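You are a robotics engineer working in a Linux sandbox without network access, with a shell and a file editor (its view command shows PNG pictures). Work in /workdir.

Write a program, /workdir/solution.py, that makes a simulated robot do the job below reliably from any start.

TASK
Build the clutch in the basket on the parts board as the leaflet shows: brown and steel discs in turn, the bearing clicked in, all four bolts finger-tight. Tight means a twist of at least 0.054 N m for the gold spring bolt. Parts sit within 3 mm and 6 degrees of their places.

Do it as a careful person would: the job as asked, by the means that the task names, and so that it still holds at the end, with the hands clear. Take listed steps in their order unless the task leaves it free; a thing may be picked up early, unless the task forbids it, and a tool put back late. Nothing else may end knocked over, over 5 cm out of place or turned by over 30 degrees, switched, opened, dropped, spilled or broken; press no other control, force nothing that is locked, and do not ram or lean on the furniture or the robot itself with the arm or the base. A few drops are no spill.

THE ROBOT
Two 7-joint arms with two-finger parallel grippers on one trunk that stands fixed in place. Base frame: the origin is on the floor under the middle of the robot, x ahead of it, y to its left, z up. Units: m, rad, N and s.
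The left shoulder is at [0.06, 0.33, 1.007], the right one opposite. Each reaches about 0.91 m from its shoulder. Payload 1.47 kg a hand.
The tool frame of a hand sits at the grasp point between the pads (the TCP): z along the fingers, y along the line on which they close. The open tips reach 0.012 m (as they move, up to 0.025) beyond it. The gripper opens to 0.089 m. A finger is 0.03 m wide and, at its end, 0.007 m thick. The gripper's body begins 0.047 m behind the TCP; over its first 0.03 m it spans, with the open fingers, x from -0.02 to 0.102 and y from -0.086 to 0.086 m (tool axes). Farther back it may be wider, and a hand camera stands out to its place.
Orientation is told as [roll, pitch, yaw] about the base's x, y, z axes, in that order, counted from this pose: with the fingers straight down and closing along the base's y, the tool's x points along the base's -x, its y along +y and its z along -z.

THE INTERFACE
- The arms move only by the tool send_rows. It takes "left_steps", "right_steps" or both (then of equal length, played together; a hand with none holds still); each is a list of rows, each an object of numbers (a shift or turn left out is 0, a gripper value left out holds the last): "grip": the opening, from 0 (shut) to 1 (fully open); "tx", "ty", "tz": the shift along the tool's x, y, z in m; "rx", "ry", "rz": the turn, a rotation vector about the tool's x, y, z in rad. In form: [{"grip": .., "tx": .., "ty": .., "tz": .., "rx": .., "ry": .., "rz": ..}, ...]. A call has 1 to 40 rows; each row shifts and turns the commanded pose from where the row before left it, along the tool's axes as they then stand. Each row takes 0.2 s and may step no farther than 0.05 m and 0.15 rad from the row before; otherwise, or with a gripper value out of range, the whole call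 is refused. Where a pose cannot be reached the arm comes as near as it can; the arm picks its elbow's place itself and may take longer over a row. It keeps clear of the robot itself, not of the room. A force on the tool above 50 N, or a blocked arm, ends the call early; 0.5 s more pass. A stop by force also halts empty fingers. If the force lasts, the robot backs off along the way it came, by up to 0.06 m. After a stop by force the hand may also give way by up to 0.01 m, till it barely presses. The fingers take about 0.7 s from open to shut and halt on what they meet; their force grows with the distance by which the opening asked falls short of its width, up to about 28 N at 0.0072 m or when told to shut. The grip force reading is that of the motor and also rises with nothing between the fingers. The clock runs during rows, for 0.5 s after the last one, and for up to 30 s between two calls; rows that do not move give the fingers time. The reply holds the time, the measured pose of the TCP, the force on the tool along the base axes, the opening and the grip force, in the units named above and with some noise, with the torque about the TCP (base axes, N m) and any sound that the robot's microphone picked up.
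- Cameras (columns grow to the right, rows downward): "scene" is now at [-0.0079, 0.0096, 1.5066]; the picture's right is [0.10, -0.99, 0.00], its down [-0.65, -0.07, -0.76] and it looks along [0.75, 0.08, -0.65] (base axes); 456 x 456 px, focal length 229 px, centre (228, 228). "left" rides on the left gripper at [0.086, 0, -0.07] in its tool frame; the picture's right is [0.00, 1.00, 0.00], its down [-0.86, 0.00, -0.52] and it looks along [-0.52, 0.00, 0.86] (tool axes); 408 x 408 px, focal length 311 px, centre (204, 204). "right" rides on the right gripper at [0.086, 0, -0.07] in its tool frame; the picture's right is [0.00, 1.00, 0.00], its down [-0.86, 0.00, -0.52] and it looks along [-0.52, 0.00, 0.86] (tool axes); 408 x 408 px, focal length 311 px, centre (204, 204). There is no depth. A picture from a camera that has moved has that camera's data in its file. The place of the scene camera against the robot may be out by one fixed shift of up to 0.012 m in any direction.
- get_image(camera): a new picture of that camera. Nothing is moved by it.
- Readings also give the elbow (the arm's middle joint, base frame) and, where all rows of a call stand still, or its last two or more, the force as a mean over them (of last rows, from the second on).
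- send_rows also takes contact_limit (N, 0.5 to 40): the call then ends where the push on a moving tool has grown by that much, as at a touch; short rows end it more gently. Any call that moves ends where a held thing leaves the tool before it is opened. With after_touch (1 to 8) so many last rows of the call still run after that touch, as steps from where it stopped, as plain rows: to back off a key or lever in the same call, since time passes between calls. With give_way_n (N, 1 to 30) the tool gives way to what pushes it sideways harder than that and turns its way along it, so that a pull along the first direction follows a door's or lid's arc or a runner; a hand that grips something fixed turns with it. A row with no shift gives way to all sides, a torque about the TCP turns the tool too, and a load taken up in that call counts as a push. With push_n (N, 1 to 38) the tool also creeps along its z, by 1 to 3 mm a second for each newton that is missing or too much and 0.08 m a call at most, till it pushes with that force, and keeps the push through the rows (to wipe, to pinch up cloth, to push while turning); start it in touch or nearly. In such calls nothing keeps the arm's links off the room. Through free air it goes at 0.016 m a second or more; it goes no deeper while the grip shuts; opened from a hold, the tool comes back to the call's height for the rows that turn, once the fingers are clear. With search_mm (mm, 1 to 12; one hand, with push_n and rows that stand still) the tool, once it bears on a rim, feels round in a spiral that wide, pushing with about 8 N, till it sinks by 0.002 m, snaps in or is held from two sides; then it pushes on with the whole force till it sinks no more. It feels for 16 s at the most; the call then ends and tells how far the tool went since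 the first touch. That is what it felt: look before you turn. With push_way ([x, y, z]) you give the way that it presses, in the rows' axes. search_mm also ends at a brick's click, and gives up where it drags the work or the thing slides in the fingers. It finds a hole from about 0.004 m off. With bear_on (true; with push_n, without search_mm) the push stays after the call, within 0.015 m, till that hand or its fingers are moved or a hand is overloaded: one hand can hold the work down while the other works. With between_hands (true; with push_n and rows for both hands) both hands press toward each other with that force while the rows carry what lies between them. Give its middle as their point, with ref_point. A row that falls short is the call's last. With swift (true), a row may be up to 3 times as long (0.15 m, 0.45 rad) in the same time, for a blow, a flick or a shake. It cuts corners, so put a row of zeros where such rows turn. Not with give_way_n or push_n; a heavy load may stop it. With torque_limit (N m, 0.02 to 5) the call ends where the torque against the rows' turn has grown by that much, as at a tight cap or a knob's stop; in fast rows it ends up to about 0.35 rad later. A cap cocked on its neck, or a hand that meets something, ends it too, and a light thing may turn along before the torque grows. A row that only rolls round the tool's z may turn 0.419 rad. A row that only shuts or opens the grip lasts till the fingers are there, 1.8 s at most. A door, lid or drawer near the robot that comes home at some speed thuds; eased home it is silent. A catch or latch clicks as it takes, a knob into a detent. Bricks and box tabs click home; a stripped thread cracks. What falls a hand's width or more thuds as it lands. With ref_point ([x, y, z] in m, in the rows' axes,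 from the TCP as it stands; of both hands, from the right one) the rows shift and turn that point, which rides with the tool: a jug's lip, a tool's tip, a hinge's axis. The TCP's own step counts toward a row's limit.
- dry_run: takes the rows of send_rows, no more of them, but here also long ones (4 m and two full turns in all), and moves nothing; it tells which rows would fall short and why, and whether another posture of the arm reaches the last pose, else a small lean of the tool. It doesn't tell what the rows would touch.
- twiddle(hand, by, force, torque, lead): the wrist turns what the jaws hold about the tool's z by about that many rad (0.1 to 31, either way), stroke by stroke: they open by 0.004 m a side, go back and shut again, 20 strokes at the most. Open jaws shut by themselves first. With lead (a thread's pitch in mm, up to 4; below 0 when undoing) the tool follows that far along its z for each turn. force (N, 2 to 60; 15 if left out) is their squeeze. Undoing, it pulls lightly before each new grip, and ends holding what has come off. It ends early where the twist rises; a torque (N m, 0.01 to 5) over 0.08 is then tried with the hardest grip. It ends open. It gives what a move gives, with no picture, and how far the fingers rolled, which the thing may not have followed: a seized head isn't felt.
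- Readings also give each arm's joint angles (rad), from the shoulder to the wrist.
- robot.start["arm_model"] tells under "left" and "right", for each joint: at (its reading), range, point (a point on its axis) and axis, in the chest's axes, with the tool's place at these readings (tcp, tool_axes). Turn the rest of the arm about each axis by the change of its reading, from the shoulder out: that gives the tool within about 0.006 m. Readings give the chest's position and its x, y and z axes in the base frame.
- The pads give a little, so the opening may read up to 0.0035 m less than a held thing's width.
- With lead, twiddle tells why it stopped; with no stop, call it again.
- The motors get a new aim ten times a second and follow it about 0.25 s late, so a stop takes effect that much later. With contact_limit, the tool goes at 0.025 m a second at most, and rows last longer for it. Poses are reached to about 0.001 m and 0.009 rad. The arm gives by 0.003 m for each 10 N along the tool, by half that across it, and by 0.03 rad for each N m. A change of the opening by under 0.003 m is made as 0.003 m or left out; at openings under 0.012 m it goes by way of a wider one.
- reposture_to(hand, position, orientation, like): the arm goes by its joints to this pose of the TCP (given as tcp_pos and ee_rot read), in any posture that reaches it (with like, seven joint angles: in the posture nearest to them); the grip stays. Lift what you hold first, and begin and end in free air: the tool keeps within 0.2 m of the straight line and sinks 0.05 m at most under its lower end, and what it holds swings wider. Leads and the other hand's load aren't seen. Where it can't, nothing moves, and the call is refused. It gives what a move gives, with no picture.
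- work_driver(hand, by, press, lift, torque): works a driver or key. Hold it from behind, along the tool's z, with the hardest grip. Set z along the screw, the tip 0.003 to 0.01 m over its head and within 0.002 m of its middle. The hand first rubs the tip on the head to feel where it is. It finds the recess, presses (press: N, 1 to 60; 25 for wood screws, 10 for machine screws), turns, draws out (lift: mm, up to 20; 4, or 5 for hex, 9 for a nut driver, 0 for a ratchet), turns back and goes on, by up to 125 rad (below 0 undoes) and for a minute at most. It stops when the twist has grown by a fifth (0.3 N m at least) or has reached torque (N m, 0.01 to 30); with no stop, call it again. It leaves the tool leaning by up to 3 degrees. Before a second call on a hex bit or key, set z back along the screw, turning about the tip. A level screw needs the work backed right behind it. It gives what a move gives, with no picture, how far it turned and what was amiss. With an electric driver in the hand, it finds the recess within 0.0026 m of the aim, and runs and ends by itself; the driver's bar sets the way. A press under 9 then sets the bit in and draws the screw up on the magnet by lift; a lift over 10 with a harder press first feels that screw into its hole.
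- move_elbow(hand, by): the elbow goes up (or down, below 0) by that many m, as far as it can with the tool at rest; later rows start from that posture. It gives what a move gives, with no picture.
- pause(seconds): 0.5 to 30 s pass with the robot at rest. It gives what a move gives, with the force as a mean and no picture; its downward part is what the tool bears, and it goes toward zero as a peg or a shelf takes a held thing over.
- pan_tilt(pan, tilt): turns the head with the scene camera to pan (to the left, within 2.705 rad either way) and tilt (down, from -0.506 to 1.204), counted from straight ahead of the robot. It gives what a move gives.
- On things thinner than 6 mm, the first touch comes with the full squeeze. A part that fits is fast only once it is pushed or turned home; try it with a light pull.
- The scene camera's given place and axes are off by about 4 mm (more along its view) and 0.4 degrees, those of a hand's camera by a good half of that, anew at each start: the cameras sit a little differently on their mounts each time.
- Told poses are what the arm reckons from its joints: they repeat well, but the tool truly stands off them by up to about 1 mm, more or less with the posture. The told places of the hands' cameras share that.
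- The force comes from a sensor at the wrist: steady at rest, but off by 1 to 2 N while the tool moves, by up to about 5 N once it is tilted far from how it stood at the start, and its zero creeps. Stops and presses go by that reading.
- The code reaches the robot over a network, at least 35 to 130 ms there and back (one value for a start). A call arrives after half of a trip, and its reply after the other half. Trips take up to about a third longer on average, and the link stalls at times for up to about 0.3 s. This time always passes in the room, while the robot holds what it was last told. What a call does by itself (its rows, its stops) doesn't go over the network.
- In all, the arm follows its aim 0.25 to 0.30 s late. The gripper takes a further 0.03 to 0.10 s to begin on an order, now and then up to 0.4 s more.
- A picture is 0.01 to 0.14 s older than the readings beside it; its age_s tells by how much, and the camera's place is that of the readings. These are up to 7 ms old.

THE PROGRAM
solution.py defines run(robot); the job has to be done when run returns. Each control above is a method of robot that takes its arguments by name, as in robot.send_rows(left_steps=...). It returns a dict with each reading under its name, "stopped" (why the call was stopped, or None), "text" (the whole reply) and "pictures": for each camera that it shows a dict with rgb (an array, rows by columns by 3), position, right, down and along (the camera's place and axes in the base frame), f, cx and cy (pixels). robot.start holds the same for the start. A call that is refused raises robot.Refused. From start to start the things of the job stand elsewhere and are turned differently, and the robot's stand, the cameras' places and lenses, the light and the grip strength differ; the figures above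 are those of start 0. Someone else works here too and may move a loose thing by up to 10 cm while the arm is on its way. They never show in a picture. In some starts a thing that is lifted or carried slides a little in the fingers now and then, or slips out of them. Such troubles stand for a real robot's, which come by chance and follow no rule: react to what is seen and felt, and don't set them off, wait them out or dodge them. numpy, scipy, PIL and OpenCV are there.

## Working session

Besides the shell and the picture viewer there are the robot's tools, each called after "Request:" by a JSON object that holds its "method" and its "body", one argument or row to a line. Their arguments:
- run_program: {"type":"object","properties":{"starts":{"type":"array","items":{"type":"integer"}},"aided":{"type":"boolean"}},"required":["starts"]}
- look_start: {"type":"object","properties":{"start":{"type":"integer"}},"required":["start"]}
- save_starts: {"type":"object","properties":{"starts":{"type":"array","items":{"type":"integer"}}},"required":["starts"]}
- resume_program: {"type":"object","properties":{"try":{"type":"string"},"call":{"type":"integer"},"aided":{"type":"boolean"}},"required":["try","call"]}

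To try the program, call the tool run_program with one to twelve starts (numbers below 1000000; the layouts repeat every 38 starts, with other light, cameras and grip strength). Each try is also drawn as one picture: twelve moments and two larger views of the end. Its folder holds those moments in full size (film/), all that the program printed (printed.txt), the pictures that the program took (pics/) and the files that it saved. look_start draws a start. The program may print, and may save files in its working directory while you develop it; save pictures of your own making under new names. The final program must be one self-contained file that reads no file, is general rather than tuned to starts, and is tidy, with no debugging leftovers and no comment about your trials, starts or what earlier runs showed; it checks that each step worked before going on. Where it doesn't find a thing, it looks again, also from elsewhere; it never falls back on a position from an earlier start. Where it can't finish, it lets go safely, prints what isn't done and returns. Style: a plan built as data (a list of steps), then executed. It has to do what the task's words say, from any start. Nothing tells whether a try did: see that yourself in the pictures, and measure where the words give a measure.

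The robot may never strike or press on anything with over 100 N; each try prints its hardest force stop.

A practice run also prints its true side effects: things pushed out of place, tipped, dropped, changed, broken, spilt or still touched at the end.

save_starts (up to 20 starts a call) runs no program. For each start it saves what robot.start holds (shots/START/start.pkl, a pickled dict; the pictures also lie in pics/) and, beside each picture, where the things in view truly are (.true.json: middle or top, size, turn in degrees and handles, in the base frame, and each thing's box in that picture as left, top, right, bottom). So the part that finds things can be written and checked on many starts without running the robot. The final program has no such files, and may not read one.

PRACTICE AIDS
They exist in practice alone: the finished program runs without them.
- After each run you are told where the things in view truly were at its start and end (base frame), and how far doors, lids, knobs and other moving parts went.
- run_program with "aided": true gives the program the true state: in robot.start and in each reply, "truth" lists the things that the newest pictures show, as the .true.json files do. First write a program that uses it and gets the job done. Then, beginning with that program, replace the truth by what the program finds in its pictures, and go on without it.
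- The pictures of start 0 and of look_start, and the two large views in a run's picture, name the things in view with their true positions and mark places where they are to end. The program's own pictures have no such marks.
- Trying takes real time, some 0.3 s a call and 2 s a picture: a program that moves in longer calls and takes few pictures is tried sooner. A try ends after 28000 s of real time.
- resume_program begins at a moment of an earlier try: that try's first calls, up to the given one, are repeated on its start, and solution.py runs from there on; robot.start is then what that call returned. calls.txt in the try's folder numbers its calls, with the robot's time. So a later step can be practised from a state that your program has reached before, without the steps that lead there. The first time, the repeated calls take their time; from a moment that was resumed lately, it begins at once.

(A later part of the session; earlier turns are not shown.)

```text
   ! 849 twiddle the twist at the wrist rose to the torque asked for 
20 tightening bolt 3  c855 t1713  T63.3 T57.3 | [-0.3  0.8  0.2] t0 y-59
   move bolt tilt 0: right lean -15 w10 tools 15/15 -> seat c1.6
21 bolt 4  c896 t1783  -4.1 g11.5 T50.2 | [-0.8  0.5 -0.2] t0 y103
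   ! 909 twiddle the twist at the wrist rose to the torque asked for 
22 tightening bolt 4  c915 t1941  T62.8 T56.7 | [ 0.3  0.9 -0.1] t0 y103
23 lifter pin  c962 t2007  --1.2 g14.1 P-0.4,-0.4 T44.3 | [-0.1  0.   0.6] t0 y144

start 1156: the program ran to its end; ended at 2056 s after 990 calls; force stops 0; side effects: none; picture: runs/031_start1156/film.png
truly, at the start (base frame, m): brown friction disc middle [0.457, 0.248, 0.81], turned -90.0 degrees; steel clutch disc middle [0.601, 0.248, 0.805], turned -90.0 degrees; brown friction disc middle [0.493, 0.248, 0.81], turned -90.0 degrees; steel clutch disc middle [0.637, 0.248, 0.805], turned -90.0 degrees; brown friction disc middle [0.529, 0.248, 0.81], turned -90.0 degrees; steel clutch disc middle [0.673, 0.248, 0.805], turned -90.0 degrees; brown friction disc middle [0.565, 0.248, 0.81], turned -90.0 degrees; four-cup pressure plate middle [0.635, -0.14, 0.765], turned -90.0 degrees; red clutch spring middle [0.745, -0.233, 0.754], turned -104.0 degrees; red clutch spring middle [0.442, -0.136, 0.766], turned 25.0 degrees; red clutch spring middle [0.501, -0.072, 0.766], turned 43.0 degrees; red clutch spring middle [0.402, -0.317, 0.754], turned 146.0 degrees; black lifter pin middle [0.578, -0.348, 0.749], turned 24.0 degrees; gold spring bolt middle [0.7, 0.112, 0.763], turned 163.0 degrees; gold spring bolt middle [0.43, -0.199, 0.763], turned -109.0 degrees; gold spring bolt middle [0.588, -0.233, 0.763], turned -71.0 degrees
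truly, at the end (base frame, m): brown friction disc middle [0.575, 0.041, 0.789], turned 44.0 degrees; brown friction disc middle [0.576, 0.041, 0.784], turned 44.0 degrees; steel clutch disc middle [0.575, 0.04, 0.786], turned -14.0 degrees; four-cup pressure plate middle [0.575, 0.041, 0.791], turned -91.0 degrees; red clutch spring middle [0.595, 0.06, 0.794], turned -104.0 degrees; red clutch spring middle [0.556, 0.06, 0.794], turned 9.0 degrees; red clutch spring middle [0.594, 0.022, 0.794], turned -33.0 degrees; red clutch spring middle [0.555, 0.022, 0.794], turned 174.0 degrees; gold spring bolt middle [0.556, 0.022, 0.808], turned 147.0 degrees; gold spring bolt middle [0.556, 0.06, 0.808], turned -92.0 degrees; gold spring bolt middle [0.594, 0.021, 0.808], turned -29.0 degrees; gold spring bolt middle [0.595, 0.059, 0.808], turned -31.0 degrees; blue release bearing middle [0.575, 0.041, 0.802], turned -158.0 degrees
0 finding the parts  c77 t112  | 
1 brown disc 1  c123 t190  -102.6 g2.8 -72.0 -41.8 -39.4 | [0.5 1.2 0.4] t0 y180
2 steel disc 1  c154 t239  -97.7 g1.6 -45.7 | [ 0.4 -0.7  0.8] t0 y167
3 brown disc 2  c198 t308  -101.4 g2.8 -71.5 -41.0 -39.5 | [0.6 0.5 0.6] t0 y135
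4 steel disc 2  c229 t359  -98.2 g1.6 -51.3 | [0.6 0.4 0.2] t0 y166
5 brown disc 3  c272 t424  -101.1 g2.8 -72.1 -39.7 -39.2 | [ 0.4  0.3 -0.1] t0 y45
6 steel disc 3  c302 t470  -97.8 g1.6 -56.0 | [-0.5  0.3  0.6] t0 y-14
7 brown disc 4  c351 t539  -102.3 g2.8 -72.0 -40.1 -39.6 | [0.6 0.6 0.2] t0 y46
8 pressure plate  c401 t619  -18.2 g33.2 T37.3 | [-0.6  0.5 -0.4] t0 y-90
bearing: no grip takes the bearing from where it lies
   move bearing tilt 33: right lean 0 w26 tools 32/0 -> seat c3.9
9 bearing  c449 t686  --7.1 g25.6 P-0.5,0.3 T46.9 | 
   ! 457 send_rows  heard: snap
10 clicking the bearing in  c458 t701  g0.0 T54.5 | [0.7 0.6 0.7] t0 y-157
   move spring tilt 0: right lean -15 w17 tools 15/15 -> seat c0.9
11 spring 1  c498 t753  -5.8 g17.6 P0.1,0.8 T25.5 | [ 0.2 -0.1  0.6] t0 y-103
   move spring tilt 0: right lean -15 w17 tools 15/15 -> seat c1.0
12 spring 2  c533 t799  -7.4 g17.2 P0.2,0.7 T26.2 | [-0.4  0.3  0.2] t0 y175
13 spring 3  c570 t851  -17.7 g18.0 P-0.0,0.7 T39.2 T26.3 | [0.1 0.3 0.1] t0 y-32
14 spring 4  c622 t926  -15.8 g18.0 P0.1,0.8 T24.9 | [0.2 1.2 0.1] t0 y10
15 bolt 1  c663 t986  -13.9 g10.0 T49.4 | [-0.6  0.2  0.2] t0 y-30
   ! 676 twiddle the twist at the wrist rose to the torque asked for 
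16 tightening bolt 1  c682 t1152  T64.0 T57.8 | [0.6 0.1 0.3] t0 y-30
17 bolt 2  c733 t1240  -14.3 g10.0 T49.9 | [0.3 1.2 0.3] t0 y148
   ! 746 twiddle the twist at the wrist rose to the torque asked for 
18 tightening bolt 2  c752 t1398  T63.3 T57.3 | [0.5 1.  0.4] t0 y148
19 bolt 3  c803 t1484  -15.4 g10.0 T50.7 | [-0.3 -0.3  0.3] t0 y-32
   ! 816 twiddle the twist at the wrist rose to the torque asked for 
20 tightening bolt 3  c822 t1652  T64.5 T58.6 | [-0.  -0.2  0.6] t0 y-28
21 bolt 4  c875 t1729  -14.6 g10.0 T49.9 | [0.2 0.4 0.2] t0 y-92
   ! 888 twiddle the twist at the wrist rose to the torque asked for 
22 tightening bolt 4  c894 t1887  T63.0 T57.1 | [0.2 1.4 0.4] t0 y-92
   move lifter pin tilt 180: right lean -120 w14 tools 60/15 -> 105 c16.6
   move lifter pin tilt 90: right lean -30 w14 tools 60/30 -> 0 c8.2
23 lifter pin  c987 t2047  --10.6 g13.6 T11.1 -1.5 g14.0 T-0.5 -10.8 g14.0 P-0.2,0.6 T45.1 | [-0.1  0.4  1. ] t0 y52

start 1157: the program ran to its end; ended at 2213 s after 1118 calls; force stops 0; side effects: none; picture: runs/031_start1157/film.png
truly, at the start (base frame, m): brown friction disc middle [0.407, 0.348, 0.81], turned -90.0 degrees; steel clutch disc middle [0.551, 0.348, 0.805], turned -90.0 degrees; brown friction disc middle [0.443, 0.348, 0.81], turned -90.0 degrees; steel clutch disc middle [0.587, 0.348, 0.805], turned -90.0 degrees; brown friction disc middle [0.479, 0.348, 0.81], turned -90.0 degrees; steel clutch disc middle [0.623, 0.348, 0.805], turned -90.0 degrees; brown friction disc middle [0.515, 0.348, 0.81], turned -90.0 degrees; four-cup pressure plate middle [0.585, -0.04, 0.765], turned -90.0 degrees; red clutch spring middle [0.678, 0.189, 0.754], turned 55.0 degrees; red clutch spring middle [0.668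, 0.025, 0.754], turned 67.0 degrees; red clutch spring middle [0.38, 0.115, 0.766], turned -66.0 degrees; red clutch spring middle [0.357, -0.17, 0.749], turned -92.0 degrees; black lifter pin middle [0.556, -0.24, 0.747], turned -178.0 degrees; gold spring bolt middle [0.432, 0.105, 0.763], turned -105.0 degrees; gold spring bolt middle [0.357, -0.101, 0.751], turned 13.0 degrees; gold spring bolt middle [0.452, 0.061, 0.763], turned 105.0 degrees
truly, at the end (base frame, m): four-cup pressure plate middle [0.526, 0.143, 0.791], turned 1.0 degrees; black lifter pin middle [0.526, 0.143, 0.808], turned -33.0 degrees; gold spring bolt middle [0.507, 0.123, 0.808], turned -132.0 degrees
  -102.7 g2.8 -71.3 -40.4 -40.1 | [ 0.3 -0.5  0.5] t0 y180
4 steel disc 2  c227 t358  -98.0 g1.5 -51.1 | [ 0.2 -0.3  0.2] t0 y165
5 brown disc 3  c274 t429  -102.6 g2.8 -71.7 -39.6 -39.4 | [-0.2 -0.   0. ] t0 y0
6 steel disc 3  c301 t471  -97.7 g1.5 -55.9 | [ 1.2 -0.2  0.6] t0 y-14
7 brown disc 4  c347 t539  -101.7 g2.8 -71.6 -40.3 -39.1 | [ 0.2 -0.2  0.5] t0 y45
pressure plate: the pressure plate is no longer where it was
8 pressure plate  c447 t675  -18.5 g32.3 T54.4 T56.0 T54.6 -37.2 | [ 1.1  0.2 -0.1] t0 y0
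9 bearing  c497 t752  -2.1 g26.0 P0.7,0.3 T45.9 | [1.6 0.7 0.2] t0 y-22
   ! 506 send_rows  heard: snap
10 clicking the bearing in  c507 t769  g0.0 T53.5 | [1.3 0.7 0.6] t0 y-22
   move spring tilt 0: right lean 15 w17 tools 15/15 -> seat c0.7
11 spring 1  c545 t820  -4.9 g17.2 P0.5,-0.0 T25.0 | [1.2 1.2 0.5] t0 y83
   move spring tilt 90: left lean 60 w17 tools 30/60 -> 0 c7.6
12 spring 2  c636 t969  --6.8 g18.1 T-2.9 -17.1 g17.6 P0.7,0.2 T25.7 | [0.4 0.5 0.1] t0 y-177
13 spring 3  c686 t1042  -17.1 g17.2 P0.2,0.4 T26.2 | [0.7 0.2 0.1] t0 y-82
14 spring 4  c721 t1087  -4.0 g18.1 P0.5,0.4 T34.4 | [-0.   0.2  0. ] t0 y87
   move bolt tilt 132: right lean -90 w6 tools 45/23 -> 72 c9.8
   move bolt tilt 61: left lean -15 w10 tools 45/15 -> seat c2.6
15 bolt 1  c812 t1234  -11.2 g4.3 T4.7 -6.1 g11.6 T48.7 | [ 0.3  0.1 -0. ] t0 y134
   ! 825 twiddle the twist at the wrist rose to the torque asked for 
   ! 833 send_rows stopped in row 1 (left hand): the held thing left the tool;  
tightening bolt 1: the left arm was stopped: the held thing left the tool
   ! 845 twiddle the twist at the wrist rose to the torque asked for 
16 tightening bolt 1  c851 t1431  T63.1 T55.6 T57.3 T56.9 | [-0.5 -0.2  0. ] t0 y135
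17 bolt 2  c904 t1511  -14.0 g10.4 T49.5 | 
   ! 919 twiddle the twist at the wrist rose to the torque asked for 
18 tightening bolt 2  c927 t1675  T63.0 T57.0 | 
19 bolt 3  c969 t1728  -2.4 g11.6 T49.5 | [ 0.2 -0.2  0.2] t0 y14
   ! 982 twiddle the twist at the wrist rose to the torque asked for 
20 tightening bolt 3  c988 t1887  T62.7 T57.0 | [ 0.1 -0.3  0.3] t0 y14
21 bolt 4  c1025 t1935  -14.1 g11.6 T49.8 | [0.2 0.3 0.3] t0 y-104
   ! 1038 twiddle the twist at the wrist rose to the torque asked for 
22 tightening bolt 4  c1044 t2101  T63.1 T57.1 | [0.4 0.2 0.4] t0 y-104
   move lifter pin tilt 90: right lean -30 w14 tools 60/30 -> 0 c8.3
23 lifter pin  c1115 t2203  --10.6 g13.6 T-2.0 -11.4 g13.6 P0.4,0.1 T50.7 T51.2 T44.5 | [ 1.1 -0.1  0.8] t0 y-33

start 1164: the program ran to its end; ended at 2094 s after 1015 calls; force stops 0; side effects: none; picture: runs/031_start1164/film.png
truly, at the start (base frame, m): brown friction disc middle [0.507, 0.398, 0.81], turned -90.0 degrees; steel clutch disc middle [0.651, 0.398, 0.805], turned -90.0 degrees; brown friction disc middle [0.543, 0.398, 0.81], turned -90.0 degrees; steel clutch disc middle [0.687, 0.398, 0.805], turned -90.0 degrees; brown friction disc middle [0.579, 0.398, 0.81], turned -90.0 degrees; steel clutch disc middle [0.723, 0.398, 0.805], turned -90.0 degrees; brown friction disc middle [0.615, 0.398, 0.81], turned -90.0 degrees; four-cup pressure plate middle [0.672, -0.008, 0.765], turned 87.0 degrees; red clutch spring middle [0.56, 0.076, 0.766], turned -172.0 degrees; red clutch spring middle [0.452, -0.059, 0.749], turned 89.0 degrees; red clutch spring middle [0.59, -0.052, 0.766], turned -90.0 degrees; red clutch spring middle [0.653, -0.177, 0.754], turned 48.0 degrees; black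 lifter pin middle [0.797, -0.137, 0.749], turned 170.0 degrees; gold spring bolt middle [0.453, 0.144, 0.751], turned -93.0 degrees; gold spring bolt middle [0.466, 0.22, 0.751], turned 98.0 degrees; gold spring bolt middle [0.516, 0.097, 0.763], turned -33.0 degrees
truly, at the end (base frame, m): brown friction disc middle [0.625, 0.19, 0.789], turned 45.0 degrees; brown friction disc middle [0.624, 0.189, 0.784], turned 45.0 degrees; brown friction disc middle [0.624, 0.189, 0.78], turned 180.0 degrees; four-cup pressure plate middle [0.625, 0.189, 0.791], turned -1.0 degrees; red clutch spring middle [0.644, 0.17, 0.794], turned -22.0 degrees; red clutch spring middle [0.606, 0.209, 0.794], turned -156.0 degrees; red clutch spring middle [0.644, 0.208, 0.794], turned 0.0 degrees; red clutch spring middle [0.605, 0.171, 0.794], turned -42.0 degrees; black lifter pin middle [0.624, 0.189, 0.808], turned -147.0 degrees; gold spring bolt middle [0.643, 0.17, 0.808], turned 163.0 degrees; gold spring bolt middle [0.605, 0.17, 0.808], turned 67.0 degrees; gold spring bolt middle [0.643, 0.208, 0.808], turned 11.0 degrees; gold spring bolt middle [0.605, 0.208, 0.808], turned 68.0 degrees; blue release bearing middle [0.625, 0.189, 0.802], turned -65.0 degrees
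own disc 1  c123 t197  -102.9 g2.7 -71.8 -40.9 -38.7 | [ 0.1 -0.2  0.2] t0 y180
2 steel disc 1  c152 t246  -97.6 g1.7 -47.3 | [ 1.2 -0.1  1. ] t0 y167
3 brown disc 2  c195 t312  -102.4 g2.7 -72.0 -40.4 -38.9 | [ 0.1 -0.   0.6] t0 y180
4 steel disc 2  c225 t362  -97.8 g1.7 -51.4 | [ 0.4 -1.3  0.1] t0 y166
5 brown disc 3  c272 t434  -102.0 g2.7 -71.1 -39.3 -40.0 | [ 0.2 -0.1 -0. ] t0 y45
6 steel disc 3  c302 t481  -97.6 g1.7 -55.4 | [ 0.3 -0.5  0.9] t0 y-13
7 brown disc 4  c346 t549  -102.1 g2.7 -71.9 -40.7 -39.5 | [-0.  -0.3  0.3] t0 y45
8 pressure plate  c382 t595  -17.9 g32.3 -36.7 | [ 0.1 -0.3  0.1] t0 y0
9 bearing  c421 t652  -2.4 g25.6 P0.3,0.1 -46.1 | [ 0.4 -0.2  0.2] t0 y-64
   ! 429 send_rows  heard: snap
10 clicking the bearing in  c430 t666  g0.0 T53.3 | [ 1.1 -0.2  0.4] t0 y-64
11 spring 1  c470 t720  -15.7 g17.6 P0.5,-0.3 T25.0 | [ 0.7 -0.2  0. ] t0 y1
   move spring tilt 0: left lean 15 w17 tools 15/15 -> seat c0.8
12 spring 2  c511 t787  -6.8 g18.1 P0.8,-0.1 T39.9 T27.1 | [-1.2 -0.2  0.1] t0 y-42
   move spring tilt 0: left lean -15 w17 tools 15/15 -> seat c0.7
13 spring 3  c546 t835  -17.3 g18.1 P-0.1,-0.2 T25.2 | [ 0.7 -0.4  0.2] t0 y-22
   move spring tilt 90: right lean 60 w17 tools 30/60 -> 0 c7.3
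   move spring tilt 0: left lean -15 w17 tools 15/15 -> seat c0.7
14 spring 4  c673 t1035  --6.7 g18.1 T-1.9 -16.1 g17.2 P0.3,-0.1 -24.6 | [0.8 1.  0.3] t0 y-156
15 bolt 1  c710 t1084  -15.3 g11.5 T54.8 T49.9 | [-0.4 -0.3 -0.1] t0 y11
   ! 723 twiddle the twist at the wrist rose to the torque asked for 
16 tightening bolt 1  c729 t1250  T63.3 T57.4 | [-0.3 -0.4  0.2] t0 y11
17 bolt 2  c769 t1302  -2.5 g11.5 T55.8 T50.0 | [-0.1 -0.2  0.3] t0 y66
   ! 782 twiddle the twist at the wrist rose to the torque asked for 
18 tightening bolt 2  c788 t1461  T63.1 T57.1 | [-0.3 -0.1  0.4] t0 y67
19 bolt 3  c824 t1510  -3.1 g10.5 T50.5 | [0.2 0.  0.5] t0 y163
   ! 837 twiddle the twist at the wrist rose to the torque asked for 
20 tightening bolt 3  c843 t1679  T63.3 T57.3 | [ 0.1 -0.7  0.2] t0 y163
21 bolt 4  c881 t1733  -14.2 g11.5 T49.4 | [0.3 0.2 0.2] t0 y67
   ! 894 twiddle the twist at the wrist rose to the torque asked for 
22 tightening bolt 4  c900 t1893  T63.4 T57.4 | [-0.5 -0.7  0.5] t0 y68
   move lifter pin tilt 180: right lean -120 w14 tools 60/0 -> 120 c17.5
   move lifter pin tilt 90: right lean -30 w14 tools 60/30 -> 0 c8.3
23 lifter pin  c1013 t2087  --10.2 g14.1 T13.5 -2.4 g14.1 T-1.4 -11.4 g14.1 P0.0,0.1 T44.8 | [-0.1 -0.3  1. ] t0 y-147

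start 1167: the program ran to its end; ended at 2404 s after 1143 calls; force stops 0; side effects: none; picture: runs/031_start1167/film.png
truly, at the start (base frame, m): brown friction disc middle [0.557, 0.298, 0.81], turned -90.0 degrees; steel clutch disc middle [0.701, 0.298, 0.805], turned -90.0 degrees; brown friction disc middle [0.593, 0.298, 0.81], turned -90.0 degrees; steel clutch disc middle [0.737, 0.298, 0.805], turned -90.0 degrees; brown friction disc middle [0.629, 0.298, 0.81], turned -90.0 degrees; steel clutch disc middle [0.773, 0.298, 0.805], turned -90.0 degrees; brown friction disc middle [0.665, 0.298, 0.81], turned -90.0 degrees; four-cup pressure plate middle [0.749, -0.105, 0.765], turned -134.0 degrees; red clutch spring middle [0.604, -0.119, 0.766], turned 114.0 degrees; red clutch spring middle [0.569, 0.021, 0.766], turned -142.0 degrees; red clutch spring middle [0.529, -0.135, 0.766], turned -119.0 degrees; red clutch spring middle [0.568, -0.283, 0.749], turned 0.0 degrees; black lifter pin middle [0.539, -0.218, 0.761], turned -95.0 degrees; gold spring bolt middle [0.627, -0.054, 0.763], turned -5.0 degrees; gold spring bolt middle [0.496, -0.177, 0.751], turned -180.0 degrees; gold spring bolt middle [0.502, 0.011, 0.751], turned 5.0 degrees
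truly, at the end (base frame, m): brown friction disc middle [0.675, 0.09, 0.789], turned 0.0 degrees; brown friction disc middle [0.676, 0.091, 0.784], turned 180.0 degrees; brown friction disc middle [0.675, 0.091, 0.78], turned 135.0 degrees; four-cup pressure plate middle [0.676, 0.091, 0.791], turned -90.0 degrees; red clutch spring middle [0.695, 0.11, 0.794], turned 143.0 degrees; red clutch spring middle [0.656, 0.072, 0.794], turned -67.0 degrees; red clutch spring middle [0.695, 0.072, 0.794], turned -118.0 degrees; red clutch spring middle [0.656, 0.11, 0.794], turned -6.0 degrees; black lifter pin middle [0.675, 0.091, 0.808], turned -80.0 degrees; gold spring bolt middle [0.694, 0.11, 0.808], turned 10.0 degrees; gold spring bolt middle [0.694, 0.072, 0.808], turned -149.0 degrees; gold spring bolt middle [0.656, 0.072, 0.808], turned 5.0 degrees; gold spring bolt middle [0.656, 0.11, 0.808], turned -149.0 degrees; blue release bearing middle [0.676, 0.091, 0.802], turned -23.0 degrees
 brown disc 3  c265 t444  -103.3 g2.9 -72.0 -40.9 -40.1 | [ 1.2 -0.4 -0.3] t0 y-180
6 steel disc 3  c291 t492  -98.3 g1.6 -55.9 | [-0.   0.6  0.4] t0 y122
7 brown disc 4  c342 t568  -102.9 g2.9 -71.9 -40.5 -40.2 | [ 0.1 -0.5  0.4] t0 y0
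   move pressure plate tilt 1: right lean 15 w33 tools 15/15 -> seat c2.9
8 pressure plate  c379 t638  -20.4 g33.1 -32.6 | [-0.5  1.9 -0.2] t0 y-90
   move bearing tilt 0: right lean 0 w26 tools 0/0 -> 0 c7.8
9 bearing  c457 t759  -2.0 g25.6 T-0.5 -2.7 g25.6 P0.2,0.8 T46.6 | [-0.1  0.5  0.2] t0 y-23
   ! 465 send_rows  heard: snap
10 clicking the bearing in  c466 t773  g0.0 T53.5 | [1.2 0.8 0.4] t0 y-23
   move spring tilt 0: left lean 15 w17 tools 15/15 -> seat c1.0
11 spring 1  c502 t823  -19.7 g17.6 P0.1,0.3 -26.2 | [ 1.6 -0.2  0.2] t0 y143
   move spring tilt 0: left lean -15 w17 tools 15/15 -> seat c0.7
12 spring 2  c538 t872  -18.0 g17.3 P0.4,0.6 -25.6 | [-0.5 -0.4  0.2] t0 y-67
13 spring 3  c573 t921  -16.6 g17.3 P0.3,0.6 T25.5 | [ 0.4 -0.   0.2] t0 y-118
   move spring tilt 90: right lean 60 w17 tools 30/60 -> 0 c7.2
14 spring 4  c654 t1051  --6.3 g18.0 --4.9 -17.3 g17.3 P0.4,0.5 T26.5 | [-0.3  0.7  0.2] t0 y-6
15 bolt 1  c689 t1097  -14.7 g11.2 T50.2 | [ 0.  -0.3  0.1] t0 y11
   ! 702 twiddle the twist at the wrist rose to the torque asked for 
16 tightening bolt 1  c710 t1265  T63.4 T57.5 | [0.8 0.7 0.2] t0 y11
17 bolt 2  c750 t1316  -2.6 g11.5 T50.0 | [-0.3 -0.5  0.2] t0 y6
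   ! 763 twiddle the twist at the wrist rose to the torque asked for 
18 tightening bolt 2  c769 t1480  T63.3 T57.5 | [-0.2 -0.6  0.1] t0 y5
19 bolt 3  c838 t1592  -2.5 g10.1 T49.9 | [-0.3  0.4  0.1] t0 y-149
   ! 851 twiddle the twist at the wrist rose to the torque asked for 
20 tightening bolt 3  c857 t1757  T63.2 T57.3 | [-0.3 -0.5  0.2] t0 y-149
   move bolt tilt 120: left lean -90 w6 tools 31/23 -> 72 c9.1
bolt 4: the fingers missed the bolt
   move bolt tilt 125: left lean -90 w6 tools 35/23 -> 72 c9.3
   move bolt tilt 116: left lean -90 w6 tools 27/23 -> 72 c9.1
   move bolt tilt 140: left lean -90 w6 tools 50/23 -> 72 c9.8
   move bolt tilt 55: left lean -15 w20 tools 40/15 -> seat c3.1
21 bolt 4  c1081 t2166  -11.3 g0.0 -11.8 g4.9 T5.2 -10.7 g5.2 T5.4 -10.9 g4.9 T5.2 -6.1 g20.0 T49.5 | [ 0.2 -0.5  0.3] t0 y-149
   ! 1094 twiddle the twist at the wrist rose to the torque asked for 
22 tightening bolt 4  c1100 t2332  T63.6 T57.9 | [0.2 0.6 0.5] t0 y-149
23 lifter pin  c1141 t2396  -11.6 g13.7 P0.3,0.5 T44.7 | [ 0.2 -0.   0.7] t0 y-80

start 1172: the program ran to its end; ended at 828 s after 554 calls; force stops 0; side effects: none; picture: runs/031_start1172/film.png
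truly, at the start (base frame, m): brown friction disc middle [0.507, 0.248, 0.81], turned -90.0 degrees; steel clutch disc middle [0.651, 0.248, 0.805], turned -90.0 degrees; brown friction disc middle [0.543, 0.248, 0.81], turned -90.0 degrees; steel clutch disc middle [0.687, 0.248, 0.805], turned -90.0 degrees; brown friction disc middle [0.579, 0.248, 0.81], turned -90.0 degrees; steel clutch disc middle [0.723, 0.248, 0.805], turned -90.0 degrees; brown friction disc middle [0.615, 0.248, 0.81], turned -90.0 degrees; four-cup pressure plate middle [0.635, -0.104, 0.765], turned 3.0 degrees; red clutch spring middle [0.457, 0.026, 0.754], turned 137.0 degrees; red clutch spring middle [0.81, -0.23, 0.754], turned -99.0 degrees; red clutch spring middle [0.46, -0.293, 0.754], turned 146.0 degrees; black lifter pin middle [0.755, -0.338, 0.747], turned 1.0 degrees; gold spring bolt middle [0.479, -0.026, 0.763], turned 158.0 degrees; gold spring bolt middle [0.63, -0.22, 0.763], turned -173.0 degrees; gold spring bolt middle [0.438, -0.123, 0.751], turned -160.0 degrees; gold spring bolt middle [0.511, -0.304, 0.763], turned -174.0 degrees
truly, at the end (base frame, m): brown friction disc middle [0.62, 0.051, 0.801], turned 22.0 degrees; four-cup pressure plate middle [0.626, 0.039, 0.808], turned 90.0 degrees; red clutch spring middle [0.46, -0.293, 0.754], turned 146.0 degrees; gold spring bolt middle [0.63, -0.22, 0.763], turned -173.0 degrees; gold spring bolt middle [0.438, -0.123, 0.751], turned -160.0 degrees; gold spring bolt middle [0.512, -0.304, 0.763], turned -174.0 degrees; blue release bearing middle [0.678, -0.121, 0.756], turned 149.0 degrees; clutch basket with hub middle [0.626, 0.041, 0.782], turned -90.0 degrees; clutch parts board middle [0.615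, 0.01, 0.758], turned -90.0 degrees; clutch leaflet middle [0.938, 0.096, 0.873], turned -101.0 degrees
0 finding the parts  c70 t115  | 
1 brown disc 1  c121 t199  -102.9 g2.9 -69.5 -40.6 -39.6 | [-0.4 -0.2 -0.1] t0 y135
2 steel disc 1  c152 t249  -97.9 g1.6 -45.4 | [-0.   0.7  0.7] t0 y120
3 brown disc 2  c198 t315  -102.4 g2.9 -69.0 -40.0 -38.9 | [-0.3 -0.4  0.3] t0 y-180
4 steel disc 2  c225 t360  -98.1 g1.6 -49.7 | [ 0.8 -0.3  0. ] t0 y122
5 brown disc 3  c268 t425  -103.5 g2.9 -68.7 -40.9 -39.8 | [-0.4 -0.4 -0.2] t0 y135
6 steel disc 3  c296 t467  -98.5 g1.6 -54.2 | [-0.2 -0.3  0.5] t0 y-13
7 brown disc 4  c341 t529  -102.9 g2.9 -69.0 -41.1 T47.3 | [ 0.2 10.5 11.1] t0 y20
8 pressure plate  c423 t661  -18.1 g33.1 T46.6 T46.2 T43.3 | [-0.4  0.4 18.5] t4 y90
bearing: the right arm fell short of its goal
bearing: the right arm fell short of its goal
bearing: the right arm fell short of its goal
9 bearing FAILED c554 t828  -2.6 g25.6 P0.0,-0.0 T-1.9 -2.3 g25.6 P0.0,0.0 T-1.6 -2.7 g25.6 P0.0,0.0 T-1.3 |

start 1174: the program ran to its end; ended at 2173 s after 1081 calls; force stops 0; side effects: none; picture: runs/031_start1174/film.png
truly, at the start (base frame, m): brown friction disc middle [0.457, 0.248, 0.81], turned -90.0 degrees; steel clutch disc middle [0.601, 0.248, 0.805], turned -90.0 degrees; brown friction disc middle [0.493, 0.248, 0.81], turned -90.0 degrees; steel clutch disc middle [0.637, 0.248, 0.805], turned -90.0 degrees; brown friction disc middle [0.529, 0.248, 0.81], turned -90.0 degrees; steel clutch disc middle [0.673, 0.248, 0.805], turned -90.0 degrees; brown friction disc middle [0.565, 0.248, 0.81], turned -90.0 degrees; four-cup pressure plate middle [0.643, -0.118, 0.765], turned -139.0 degrees; red clutch spring middle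 [0.484, 0.05, 0.766], turned -108.0 degrees; red clutch spring middle [0.73, 0.074, 0.754], turned -39.0 degrees; red clutch spring middle [0.43, -0.177, 0.766], turned -24.0 degrees; red clutch spring middle [0.622, -0.289, 0.766], turned -1.0 degrees; black lifter pin middle [0.57, -0.348, 0.747], turned 117.0 degrees; gold spring bolt middle [0.504, -0.13, 0.763], turned -118.0 degrees; gold spring bolt middle [0.434, 0.018, 0.763], turned -150.0 degrees; gold spring bolt middle [0.667, -0.226, 0.763], turned -112.0 degrees
truly, at the end (base frame, m): brown friction disc middle [0.575, 0.041, 0.789], turned 45.0 degrees; brown friction disc middle [0.575, 0.041, 0.784], turned -1.0 degrees; brown friction disc middle [0.576, 0.04, 0.78], turned 134.0 degrees; steel clutch disc middle [0.575, 0.04, 0.786], turned -14.0 degrees; four-cup pressure plate middle [0.575, 0.041, 0.791], turned -90.0 degrees; red clutch spring middle [0.594, 0.06, 0.794], turned -63.0 degrees; red clutch spring middle [0.594, 0.022, 0.794], turned -24.0 degrees; red clutch spring middle [0.556, 0.06, 0.794], turned -10.0 degrees; red clutch spring middle [0.555, 0.022, 0.794], turned 45.0 degrees; black lifter pin middle [0.575, 0.041, 0.808], turned -103.0 degrees; gold spring bolt middle [0.556, 0.059, 0.808], turned -73.0 degrees; gold spring bolt middle [0.594, 0.021, 0.808], turned 90.0 degrees; gold spring bolt middle [0.556, 0.021, 0.808], turned -90.0 degrees; gold spring bolt middle [0.594, 0.059, 0.808], turned 123.0 degrees; blue release bearing middle [0.575, 0.041, 0.802], turned 90.0 degrees
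0 finding the parts  c75 t112  | 
1 brown disc 1  c122 t190  -101.9 g2.9 -71.4 -40.4 -39.8 | [0.4 0.5 0.1] t0 y135
2 steel disc 1  c153 t243  -97.5 g1.6 -46.2 | [ 0.4 -0.3  0.7] t0 y166
3 brown disc 2  c202 t318  -102.5 g2.9 -71.8 -40.4 -39.8 | [ 1.6 -0.5  0.5] t0 y135
4 steel disc 2  c232 t367  -97.1 g1.6 -51.0 | [ 0.1 -0.4  0.1] t0 y165
5 brown disc 3  c275 t433  -101.4 g2.9 -71.5 -40.2 -38.9 | [0.1 1.  0. ] t0 y0
6 steel disc 3  c306 t482  -98.2 g1.6 -55.3 | [ 0.4 -0.4  0.7] t0 y-14
7 brown disc 4  c351 t548  -101.8 g2.9 -72.1 -39.9 -39.0 | [ 0.2 -0.1  0.4] t0 y45
pressure plate: the pressure plate doesn't go in
8 pressure plate  c510 t762  -18.4 g33.3 T57.9 T57.6 T57.1 T57.1 T57.9 T57.8 T57.3 T57.9 T57.0 T58.1 T58.0 T58.1 T57.8 T57.6 T58.0 T57.8 T57.9 T56.9 T57.7 T58 | [ 1.3 -0.5  0.1] t0 y-90
9 bearing  c548 t810  -2.2 g25.9 P0.4,0.1 -46.2 | 
   ! 556 send_rows  heard: snap
10 clicking the bearing in  c557 t825  g0.0 T53.5 | [1.2 0.6 0.6] t0 y90
11 spring 1  c598 t882  -16.3 g17.3 P0.3,0.2 T24.9 | [-0.2  0.2  0.4] t0 y-62
12 spring 2  c635 t932  -16.7 g17.3 P0.4,0.3 T25.9 | [0.3 0.2 0.5] t0 y45
   move spring tilt 0: left lean 15 w17 tools 15/15 -> seat c0.7
13 spring 3  c684 t1023  -5.2 g17.9 P0.3,0.6 -24.8 | [1.1 0.2 0.2] t0 y-24
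14 spring 4  c721 t1073  -16.2 g17.3 P0.4,0.5 T25.3 | [1.2 1.3 0. ] t0 y-9
   move bolt tilt 16: right lean 0 w10 tools 16/0 -> seat c0.7
15 bolt 1  c779 t1171  -12.3 g11.5 T50.8 | [-0.2  0.2  0.4] t0 y123
   ! 792 twiddle the twist at the wrist rose to the torque asked for 
16 tightening bolt 1  c798 t1338  T63.0 T57.3 | [0.  0.3 0.3] t0 y124
17 bolt 2  c838 t1390  -13.0 g9.9 T49.4 | [-0.2  0.1  0.2] t0 y-90
   ! 851 twiddle the twist at the wrist rose to the torque asked for 
18 tightening bolt 2  c857 t1547  T63.3 T57.3 | [ 0.  -0.8  0.5] t0 y-90
19 bolt 3  c909 t1627  -15.2 g11.2 T50.1 | [ 0.2 -0.3 -0.1] t0 y91
   ! 922 twiddle the twist at the wrist rose to the torque asked for 
20 tightening bolt 3  c928 t1787  T63.0 T57.1 | [ 0.2 -0.  -0.1] t0 y91
21 bolt 4  c981 t1870  -14.2 g9.9 T50.2 | [ 0.3 -0.2  0.5] t0 y-73
   ! 994 twiddle the twist at the wrist rose to the torque asked for 
22 tightening bolt 4  c1000 t2036  T63.2 T57.6 | [ 0.5 -0.6  0.6] t0 y-73
   move lifter pin tilt 90: right lean -30 w14 tools 60/30 -> 0 c8.8
23 lifter pin  c1078 t2164  --10.5 g14.1 T-1.7 -12.2 g14.1 P0.2,0.5 T44.7 | [0.5 0.5 0.6] t0 y-103

start 1140: the program ran to its end; ended at 803 s after 489 calls; force stops 0; side effects: none; picture: runs/031_start1140/film.png
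truly, at the start (base frame, m): brown friction disc middle [0.557, 0.348, 0.81], turned -90.0 degrees; steel clutch disc middle [0.701, 0.348, 0.805], turned -90.0 degrees; brown friction disc middle [0.593, 0.348, 0.81], turned -90.0 degrees; steel clutch disc middle [0.737, 0.348, 0.805], turned -90.0 degrees; brown friction disc middle [0.629, 0.348, 0.81], turned -90.0 degrees; steel clutch disc middle [0.773, 0.348, 0.805], turned -90.0 degrees; brown friction disc middle [0.665, 0.348, 0.81], turned -90.0 degrees; four-cup pressure plate middle [0.75, 0.005, 0.765], turned -3.0 degrees; red clutch spring middle [0.527, 0.176, 0.766], turned -165.0 degrees; red clutch spring middle [0.833, -0.01, 0.754], turned 52.0 degrees; red clutch spring middle [0.725, -0.091, 0.766], turned 130.0 degrees; red clutch spring middle [0.608, -0.2, 0.766], turned -4.0 degrees; black lifter pin middle [0.767, -0.194, 0.761], turned 154.0 degrees; gold spring bolt middle [0.79, -0.124, 0.763], turned 39.0 degrees; gold spring bolt middle [0.573, 0.088, 0.763], turned 52.0 degrees; gold spring bolt middle [0.608, 0.018, 0.763], turned -23.0 degrees
truly, at the end (base frame, m): brown friction disc middle [0.675, 0.141, 0.789], turned 45.0 degrees; brown friction disc middle [0.675, 0.14, 0.784], turned -180.0 degrees; brown friction disc middle [0.676, 0.141, 0.78], turned 135.0 degrees; four-cup pressure plate middle [0.675, 0.141, 0.791], turned 0.0 degrees; black lifter pin middle [0.767, -0.194, 0.761], turned 154.0 degrees; gold spring bolt middle [0.79, -0.124, 0.763], turned 39.0 degrees; blue release bearing middle [0.846, -0.2, 0.744], turned 103.0 degrees; clutch basket with hub middle [0.675, 0.14, 0.782], turned -90.0 degrees; clutch leaflet middle [1.005, 0.131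, 0.873], turned -96.0 degrees; clutch parts board middle [0.665, 0.11, 0.758], turned -90.0 degrees
0 finding the parts  c75 t126  | 
1 brown disc 1  c119 t195  -103.2 g2.8 -69.2 -40.0 -39.2 | [-0.2  1.   0.3] t0 y180
2 steel disc 1  c147 t240  -97.9 g1.6 -45.4 | [ 1.3 -0.1  0.8] t0 y165
3 brown disc 2  c193 t307  -102.8 g2.8 -68.6 -40.2 -39.2 | [0.7 0.8 0.6] t0 y135
4 steel disc 2  c222 t352  -98.6 g1.6 -49.5 | [0.2 1.  0.2] t0 y167
5 brown disc 3  c266 t418  -103.4 g2.8 -68.4 -40.7 -39.5 | [-0.1 -0.1  0.1] t0 y-180
6 steel disc 3  c292 t461  -98.1 g1.6 -54.1 | [0.2 1.  0.5] t0 y166
7 brown disc 4  c343 t531  -102.9 g2.8 -69.1 -39.9 -38.5 | [0.4 0.7 0.1] t0 y45
   move pressure plate tilt 0: left lean 15 w33 tools 15/15 -> seat c2.9
8 pressure plate  c379 t584  -19.6 g32.4 T32.4 | [ 0.8  0.9 -0.4] t0 y0
   move bearing tilt 0: right lean 15 w26 tools 15/15 -> 0 c9.5
   ! 402 send_rows stopped in row 1 (right hand): the held thing left the tool; 
bearing: the fingers missed the bearing
   move bearing tilt 0: right lean 30 w26 tools 30/30 -> 0 c9.6
bearing: the fingers missed the bearing
bearing: no grip takes the bearing from where it lies
9 bearing FAILED c489 t803  --8.3 g0.0 --6.2 g0.0 |

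start 1176: the program ran to its end; ended at 2155 s after 1033 calls; force stops 0; side effects: none; picture: runs/031_start1176/film.png
truly, at the start (base frame, m): brown friction disc middle [0.557, 0.398, 0.81], turned -90.0 degrees; steel clutch disc middle [0.701, 0.398, 0.805], turned -90.0 degrees; brown friction disc middle [0.593, 0.398, 0.81], turned -90.0 degrees; steel clutch disc middle [0.737, 0.398, 0.805], turned -90.0 degrees; brown friction disc middle [0.629, 0.398, 0.81], turned -90.0 degrees; steel clutch disc middle [0.773, 0.398, 0.805], turned -90.0 degrees; brown friction disc middle [0.665, 0.398, 0.81], turned -90.0 degrees; four-cup pressure plate middle [0.718, -0.039, 0.765], turned -87.0 degrees; red clutch spring middle [0.567, 0.243, 0.766], turned 23.0 degrees; red clutch spring middle [0.502, -0.016, 0.749], turned -90.0 degrees; red clutch spring middle [0.832, 0.139, 0.754], turned -136.0 degrees; red clutch spring middle [0.532, -0.18, 0.754], turned 119.0 degrees; black lifter pin middle [0.715, -0.146, 0.761], turned 82.0 degrees; gold spring bolt middle [0.811, 0.239, 0.751], turned -81.0 degrees; gold spring bolt middle [0.533, 0.19, 0.763], turned -171.0 degrees; gold spring bolt middle [0.496, 0.212, 0.751], turned -76.0 degrees
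truly, at the end (base frame, m): brown friction disc middle [0.674, 0.19, 0.789], turned 0.0 degrees; brown friction disc middle [0.674, 0.19, 0.784], turned 45.0 degrees; four-cup pressure plate middle [0.674, 0.191, 0.791], turned 90.0 degrees; red clutch spring middle [0.693, 0.172, 0.794], turned 136.0 degrees; red clutch spring middle [0.655, 0.21, 0.794], turned -166.0 degrees; red clutch spring middle [0.693, 0.21, 0.794], turned -61.0 degrees; red clutch spring middle [0.655, 0.172, 0.794], turned 28.0 degrees; gold spring bolt middle [0.655, 0.209, 0.808], turned -59.0 degrees; gold spring bolt middle [0.655, 0.171, 0.808], turned -1.0 degrees; gold spring bolt middle [0.693, 0.209, 0.808], turned -76.0 degrees; gold spring bolt middle [0.693, 0.171, 0.808], turned -106.0 degrees; blue release bearing middle [0.674, 0.191, 0.802], turned -37.0 degrees
ls 15/15 -> seat c2.9
8 pressure plate  c395 t626  -19.8 g33.1 -32.5 | [ 0.7  2.5 -0.3] t0 y90
   move bearing tilt 0: right lean 0 w26 tools 0/0 -> 0 c8.0
9 bearing  c489 t774  --11.9 g25.9 T-2.0 -2.7 g25.9 P0.0,0.7 -45.4 | [-0.1  2.6 -0.3] t0 y-37
   ! 497 send_rows  heard: snap
10 clicking the bearing in  c498 t789  g0.0 T52.3 | [ 1.1  1.6 -0.5] t0 y-37
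   move spring tilt 0: left lean 30 w17 tools 30/30 -> seat c2.7
11 spring 1  c535 t850  -6.8 g18.0 P0.0,-0.2 T26.7 | [1.1 2.4 0.4] t0 y-61
   move spring tilt 0: left lean 15 w17 tools 15/15 -> seat c0.7
12 spring 2  c573 t906  -6.3 g18.0 P0.2,0.0 T26.1 | [ 0.4  1.2 -0.2] t0 y29
   move spring tilt 0: left lean -15 w17 tools 15/15 -> seat c0.7
13 spring 3  c611 t953  -17.1 g17.5 P0.1,-0.0 T34.9 | [0.9 2.5 0.1] t0 y136
   move spring tilt 90: left lean 60 w17 tools 30/60 -> 0 c7.3
14 spring 4  c675 t1051  --7.3 g18.0 T-1.7 -16.6 g18.0 P-0.2,0.2 -24.9 | [ 0.6  2.5 -0.4] t0 y-166
15 bolt 1  c710 t1097  -2.6 g10.1 T49.9 | [ 0.5  1.7 -0.5] t0 y-76
   ! 723 twiddle the twist at the wrist rose to the torque asked for 
16 tightening bolt 1  c729 t1265  T62.2 T56.2 | [ 0.6  2.7 -0.4] t0 y-76
17 bolt 2  c765 t1309  -14.8 g11.5 T50.4 | [ 0.8  2.3 -0.1] t0 y-172
   ! 776 twiddle the grip shut on nothing 
tightening bolt 2: the bolt isn't tight
   ! 796 twiddle the grip shut on nothing 
tightening bolt 2: the bolt isn't tight
   ! 814 twiddle the twist at the wrist rose to the torque asked for 
18 tightening bolt 2  c821 t1546  T61.2 T62.0 T61.9 T57.0 T57.0 T56.6 | [ 0.7  1.5 -0.3] t0 y-1
   move bolt tilt 0: right lean 30 w20 tools 30/30 -> seat c3.7
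19 bolt 3  c862 t1622  --5.5 g19.9 T50.1 | [-0.5 -1.3 -0.2] t0 y-106
   ! 878 twiddle it turns too hard, or the strokes slip, at about 0.05 N m 
tightening bolt 3: the bolt isn't tight
   ! 896 twiddle the twist at the wrist rose to the torque asked for 
20 tightening bolt 3  c902 t1832  T62.2 T57.1 T56.7 T56.0 | [ 0.2  1.6 -0.7] t0 y-106
   move bolt tilt 0: left lean 15 w10 tools 15/15 -> seat c1.6
21 bolt 4  c943 t1893  -2.8 g11.3 T54.9 T52.2 | [ 1.2  2.4 -0.5] t0 y-58
   ! 956 twiddle the grip shut on nothing 
tightening bolt 4: the bolt isn't tight
   ! 977 twiddle the twist at the wrist rose to the torque asked for 
22 tightening bolt 4  c983 t2074  T62.3 T57.8 T57.6 T56.4 | [ 0.8  1.4 -0.4] t0 y-59
   move lifter pin tilt 0: right lean 30 w14 tools 30/30 -> seat c4.2
23 lifter pin  c1030 t2145  -12.0 g13.9 P-0.2,0.2 T53.4 T53.4 T45.4 | [ 0.2 -0.2  0.4] t0 y-173

start 1152: the program ran to its end; ended at 1987 s after 999 calls; force stops 0; side effects: none; picture: runs/031_start1152/film.png
truly, at the start (base frame, m): brown friction disc middle [0.407, 0.248, 0.81], turned -90.0 degrees; steel clutch disc middle [0.551, 0.248, 0.805], turned -90.0 degrees; brown friction disc middle [0.443, 0.248, 0.81], turned -90.0 degrees; steel clutch disc middle [0.587, 0.248, 0.805], turned -90.0 degrees; brown friction disc middle [0.479, 0.248, 0.81], turned -90.0 degrees; steel clutch disc middle [0.623, 0.248, 0.805], turned -90.0 degrees; brown friction disc middle [0.515, 0.248, 0.81], turned -90.0 degrees; four-cup pressure plate middle [0.551, -0.13, 0.765], turned 175.0 degrees; red clutch spring middle [0.682, 0.121, 0.749], turned 90.0 degrees; red clutch spring middle [0.346, -0.092, 0.754], turned 4.0 degrees; red clutch spring middle [0.352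, 0.033, 0.754], turned 179.0 degrees; red clutch spring middle [0.402, -0.319, 0.754], turned 32.0 degrees; black lifter pin middle [0.575, -0.295, 0.761], turned -124.0 degrees; gold spring bolt middle [0.431, -0.012, 0.763], turned -49.0 degrees; gold spring bolt middle [0.68, -0.195, 0.751], turned -26.0 degrees; gold spring bolt middle [0.335, -0.029, 0.751], turned -123.0 degrees
truly, at the end (base frame, m): brown friction disc middle [0.524, 0.04, 0.789], turned 0.0 degrees; brown friction disc middle [0.524, 0.039, 0.784], turned 45.0 degrees; brown friction disc middle [0.525, 0.04, 0.78], turned 180.0 degrees; four-cup pressure plate middle [0.524, 0.04, 0.791], turned 180.0 degrees; red clutch spring middle [0.505, 0.059, 0.794], turned -56.0 degrees; red clutch spring middle [0.544, 0.059, 0.794], turned 4.0 degrees; red clutch spring middle [0.543, 0.021, 0.794], turned 61.0 degrees; red clutch spring middle [0.505, 0.021, 0.794], turned 81.0 degrees; gold spring bolt middle [0.544, 0.021, 0.808], turned -7.0 degrees; blue release bearing middle [0.524, 0.04, 0.802], turned 89.0 degrees
t112  | 
1 brown disc 1  c130 t193  -102.2 g3.0 -72.4 -41.5 -40.0 | [ 0.3 -0.4  0.3] t0 y135
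2 steel disc 1  c161 t242  -97.9 g1.5 -45.9 | [ 0.3 -0.3  1.1] t0 y167
3 brown disc 2  c207 t310  -101.9 g3.0 -72.1 -40.8 -39.8 | [ 0.3 -0.4  0.8] t0 y-180
4 steel disc 2  c236 t357  -98.3 g1.5 -51.8 | [ 0.1 -0.2  0.5] t0 y167
5 brown disc 3  c281 t421  -102.5 g3.0 -72.1 -40.1 -39.7 | [-0.   0.8 -0.1] t0 y45
6 steel disc 3  c308 t463  -97.6 g1.5 -55.7 | [0.2 0.9 0.9] t0 y-14
7 brown disc 4  c354 t528  -102.4 g3.0 -72.3 -40.2 -39.8 | [-0.  -0.4  0.2] t0 y0
8 pressure plate  c392 t573  -18.6 g32.6 T37.0 | [ 1.2 -0.5  0. ] t0 y-179
9 bearing  c439 t636  --8.2 g25.9 P0.6,-0.0 T49.0 T50.4 T48.4 -46.0 | [ 0.9  0.3 -0. ] t0 y90
   ! 447 send_rows  heard: snap
10 clicking the bearing in  c448 t650  g0.0 T53.3 | [1.  1.2 0.2] t0 y89
11 spring 1  c484 t694  -4.5 g17.8 P0.4,-0.1 T25.4 | [0.2 0.7 0.2] t0 y4
   move spring tilt 0: right lean -15 w17 tools 15/15 -> seat c1.0
12 spring 2  c522 t747  -7.1 g17.0 P0.7,0.0 T24.6 | [ 0.5 -0.2 -0. ] t0 y81
   move spring tilt 0: left lean 15 w17 tools 15/15 -> seat c0.7
13 spring 3  c572 t828  -5.2 g17.0 P0.6,0.3 T25.8 | [1.  0.2 0.4] t0 y60
   move spring tilt 90: right lean -60 w17 tools 30/45 -> 15 c8.1
14 spring 4  c667 t987  --6.4 g18.1 T0.3 -16.6 g18.1 P0.6,0.1 T25.6 | [-0.   0.4  0.3] t180 y-56
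15 bolt 1  c709 t1046  -14.8 g11.1 T49.7 | [-0.4  0.6  0. ] t0 y31
   ! 722 twiddle the twist at the wrist rose to the torque asked for 
16 tightening bolt 1  c728 t1207  T63.3 T57.2 | [0.4 0.7 0.1] t0 y31
17 bolt 2  c772 t1274  -2.3 g11.5 T56.1 T55.3 T50.2 | [-0.6  0.9  0.3] t0 y64
   ! 785 twiddle the twist at the wrist rose to the torque asked for 
18 tightening bolt 2  c791 t1439  T63.3 T57.2 | [-0.4 -0.3  0.2] t0 y64
19 bolt 3  c827 t1480  -13.8 g11.5 T49.2 | [-0.4  0.2  0.2] t0 y-7
   ! 840 twiddle the twist at the wrist rose to the torque asked for 
20 tightening bolt 3  c847 t1637  T63.1 T57.1 | [-0.1  0.3  0.2] t0 y-7
   move bolt tilt 180: right lean 165 w6 tools 15/43 -> 122 c14.2
   move bolt tilt 124: right lean 105 w20 tools 22/45 -> 60 c9.1
   move bolt tilt 58: right lean 0 w10 tools 58/0 -> seat c2.2
21 bolt 4  c938 t1765  --2.5 g5.2 T14.5 -2.0 g20.0 T-0.1 -1.7 g11.1 T48.9 | [-0.5  0.4  0.3] t0 y-136
   ! 951 twiddle the twist at the wrist rose to the torque asked for 
22 tightening bolt 4  c957 t1929  T62.7 T57.4 | [-0.2  0.4  0.3] t0 y170
23 lifter pin  c997 t1979  -11.4 g13.7 P-0.1,0.0 T44.4 | [-0.7  0.8  0.8] t0 y-94
```

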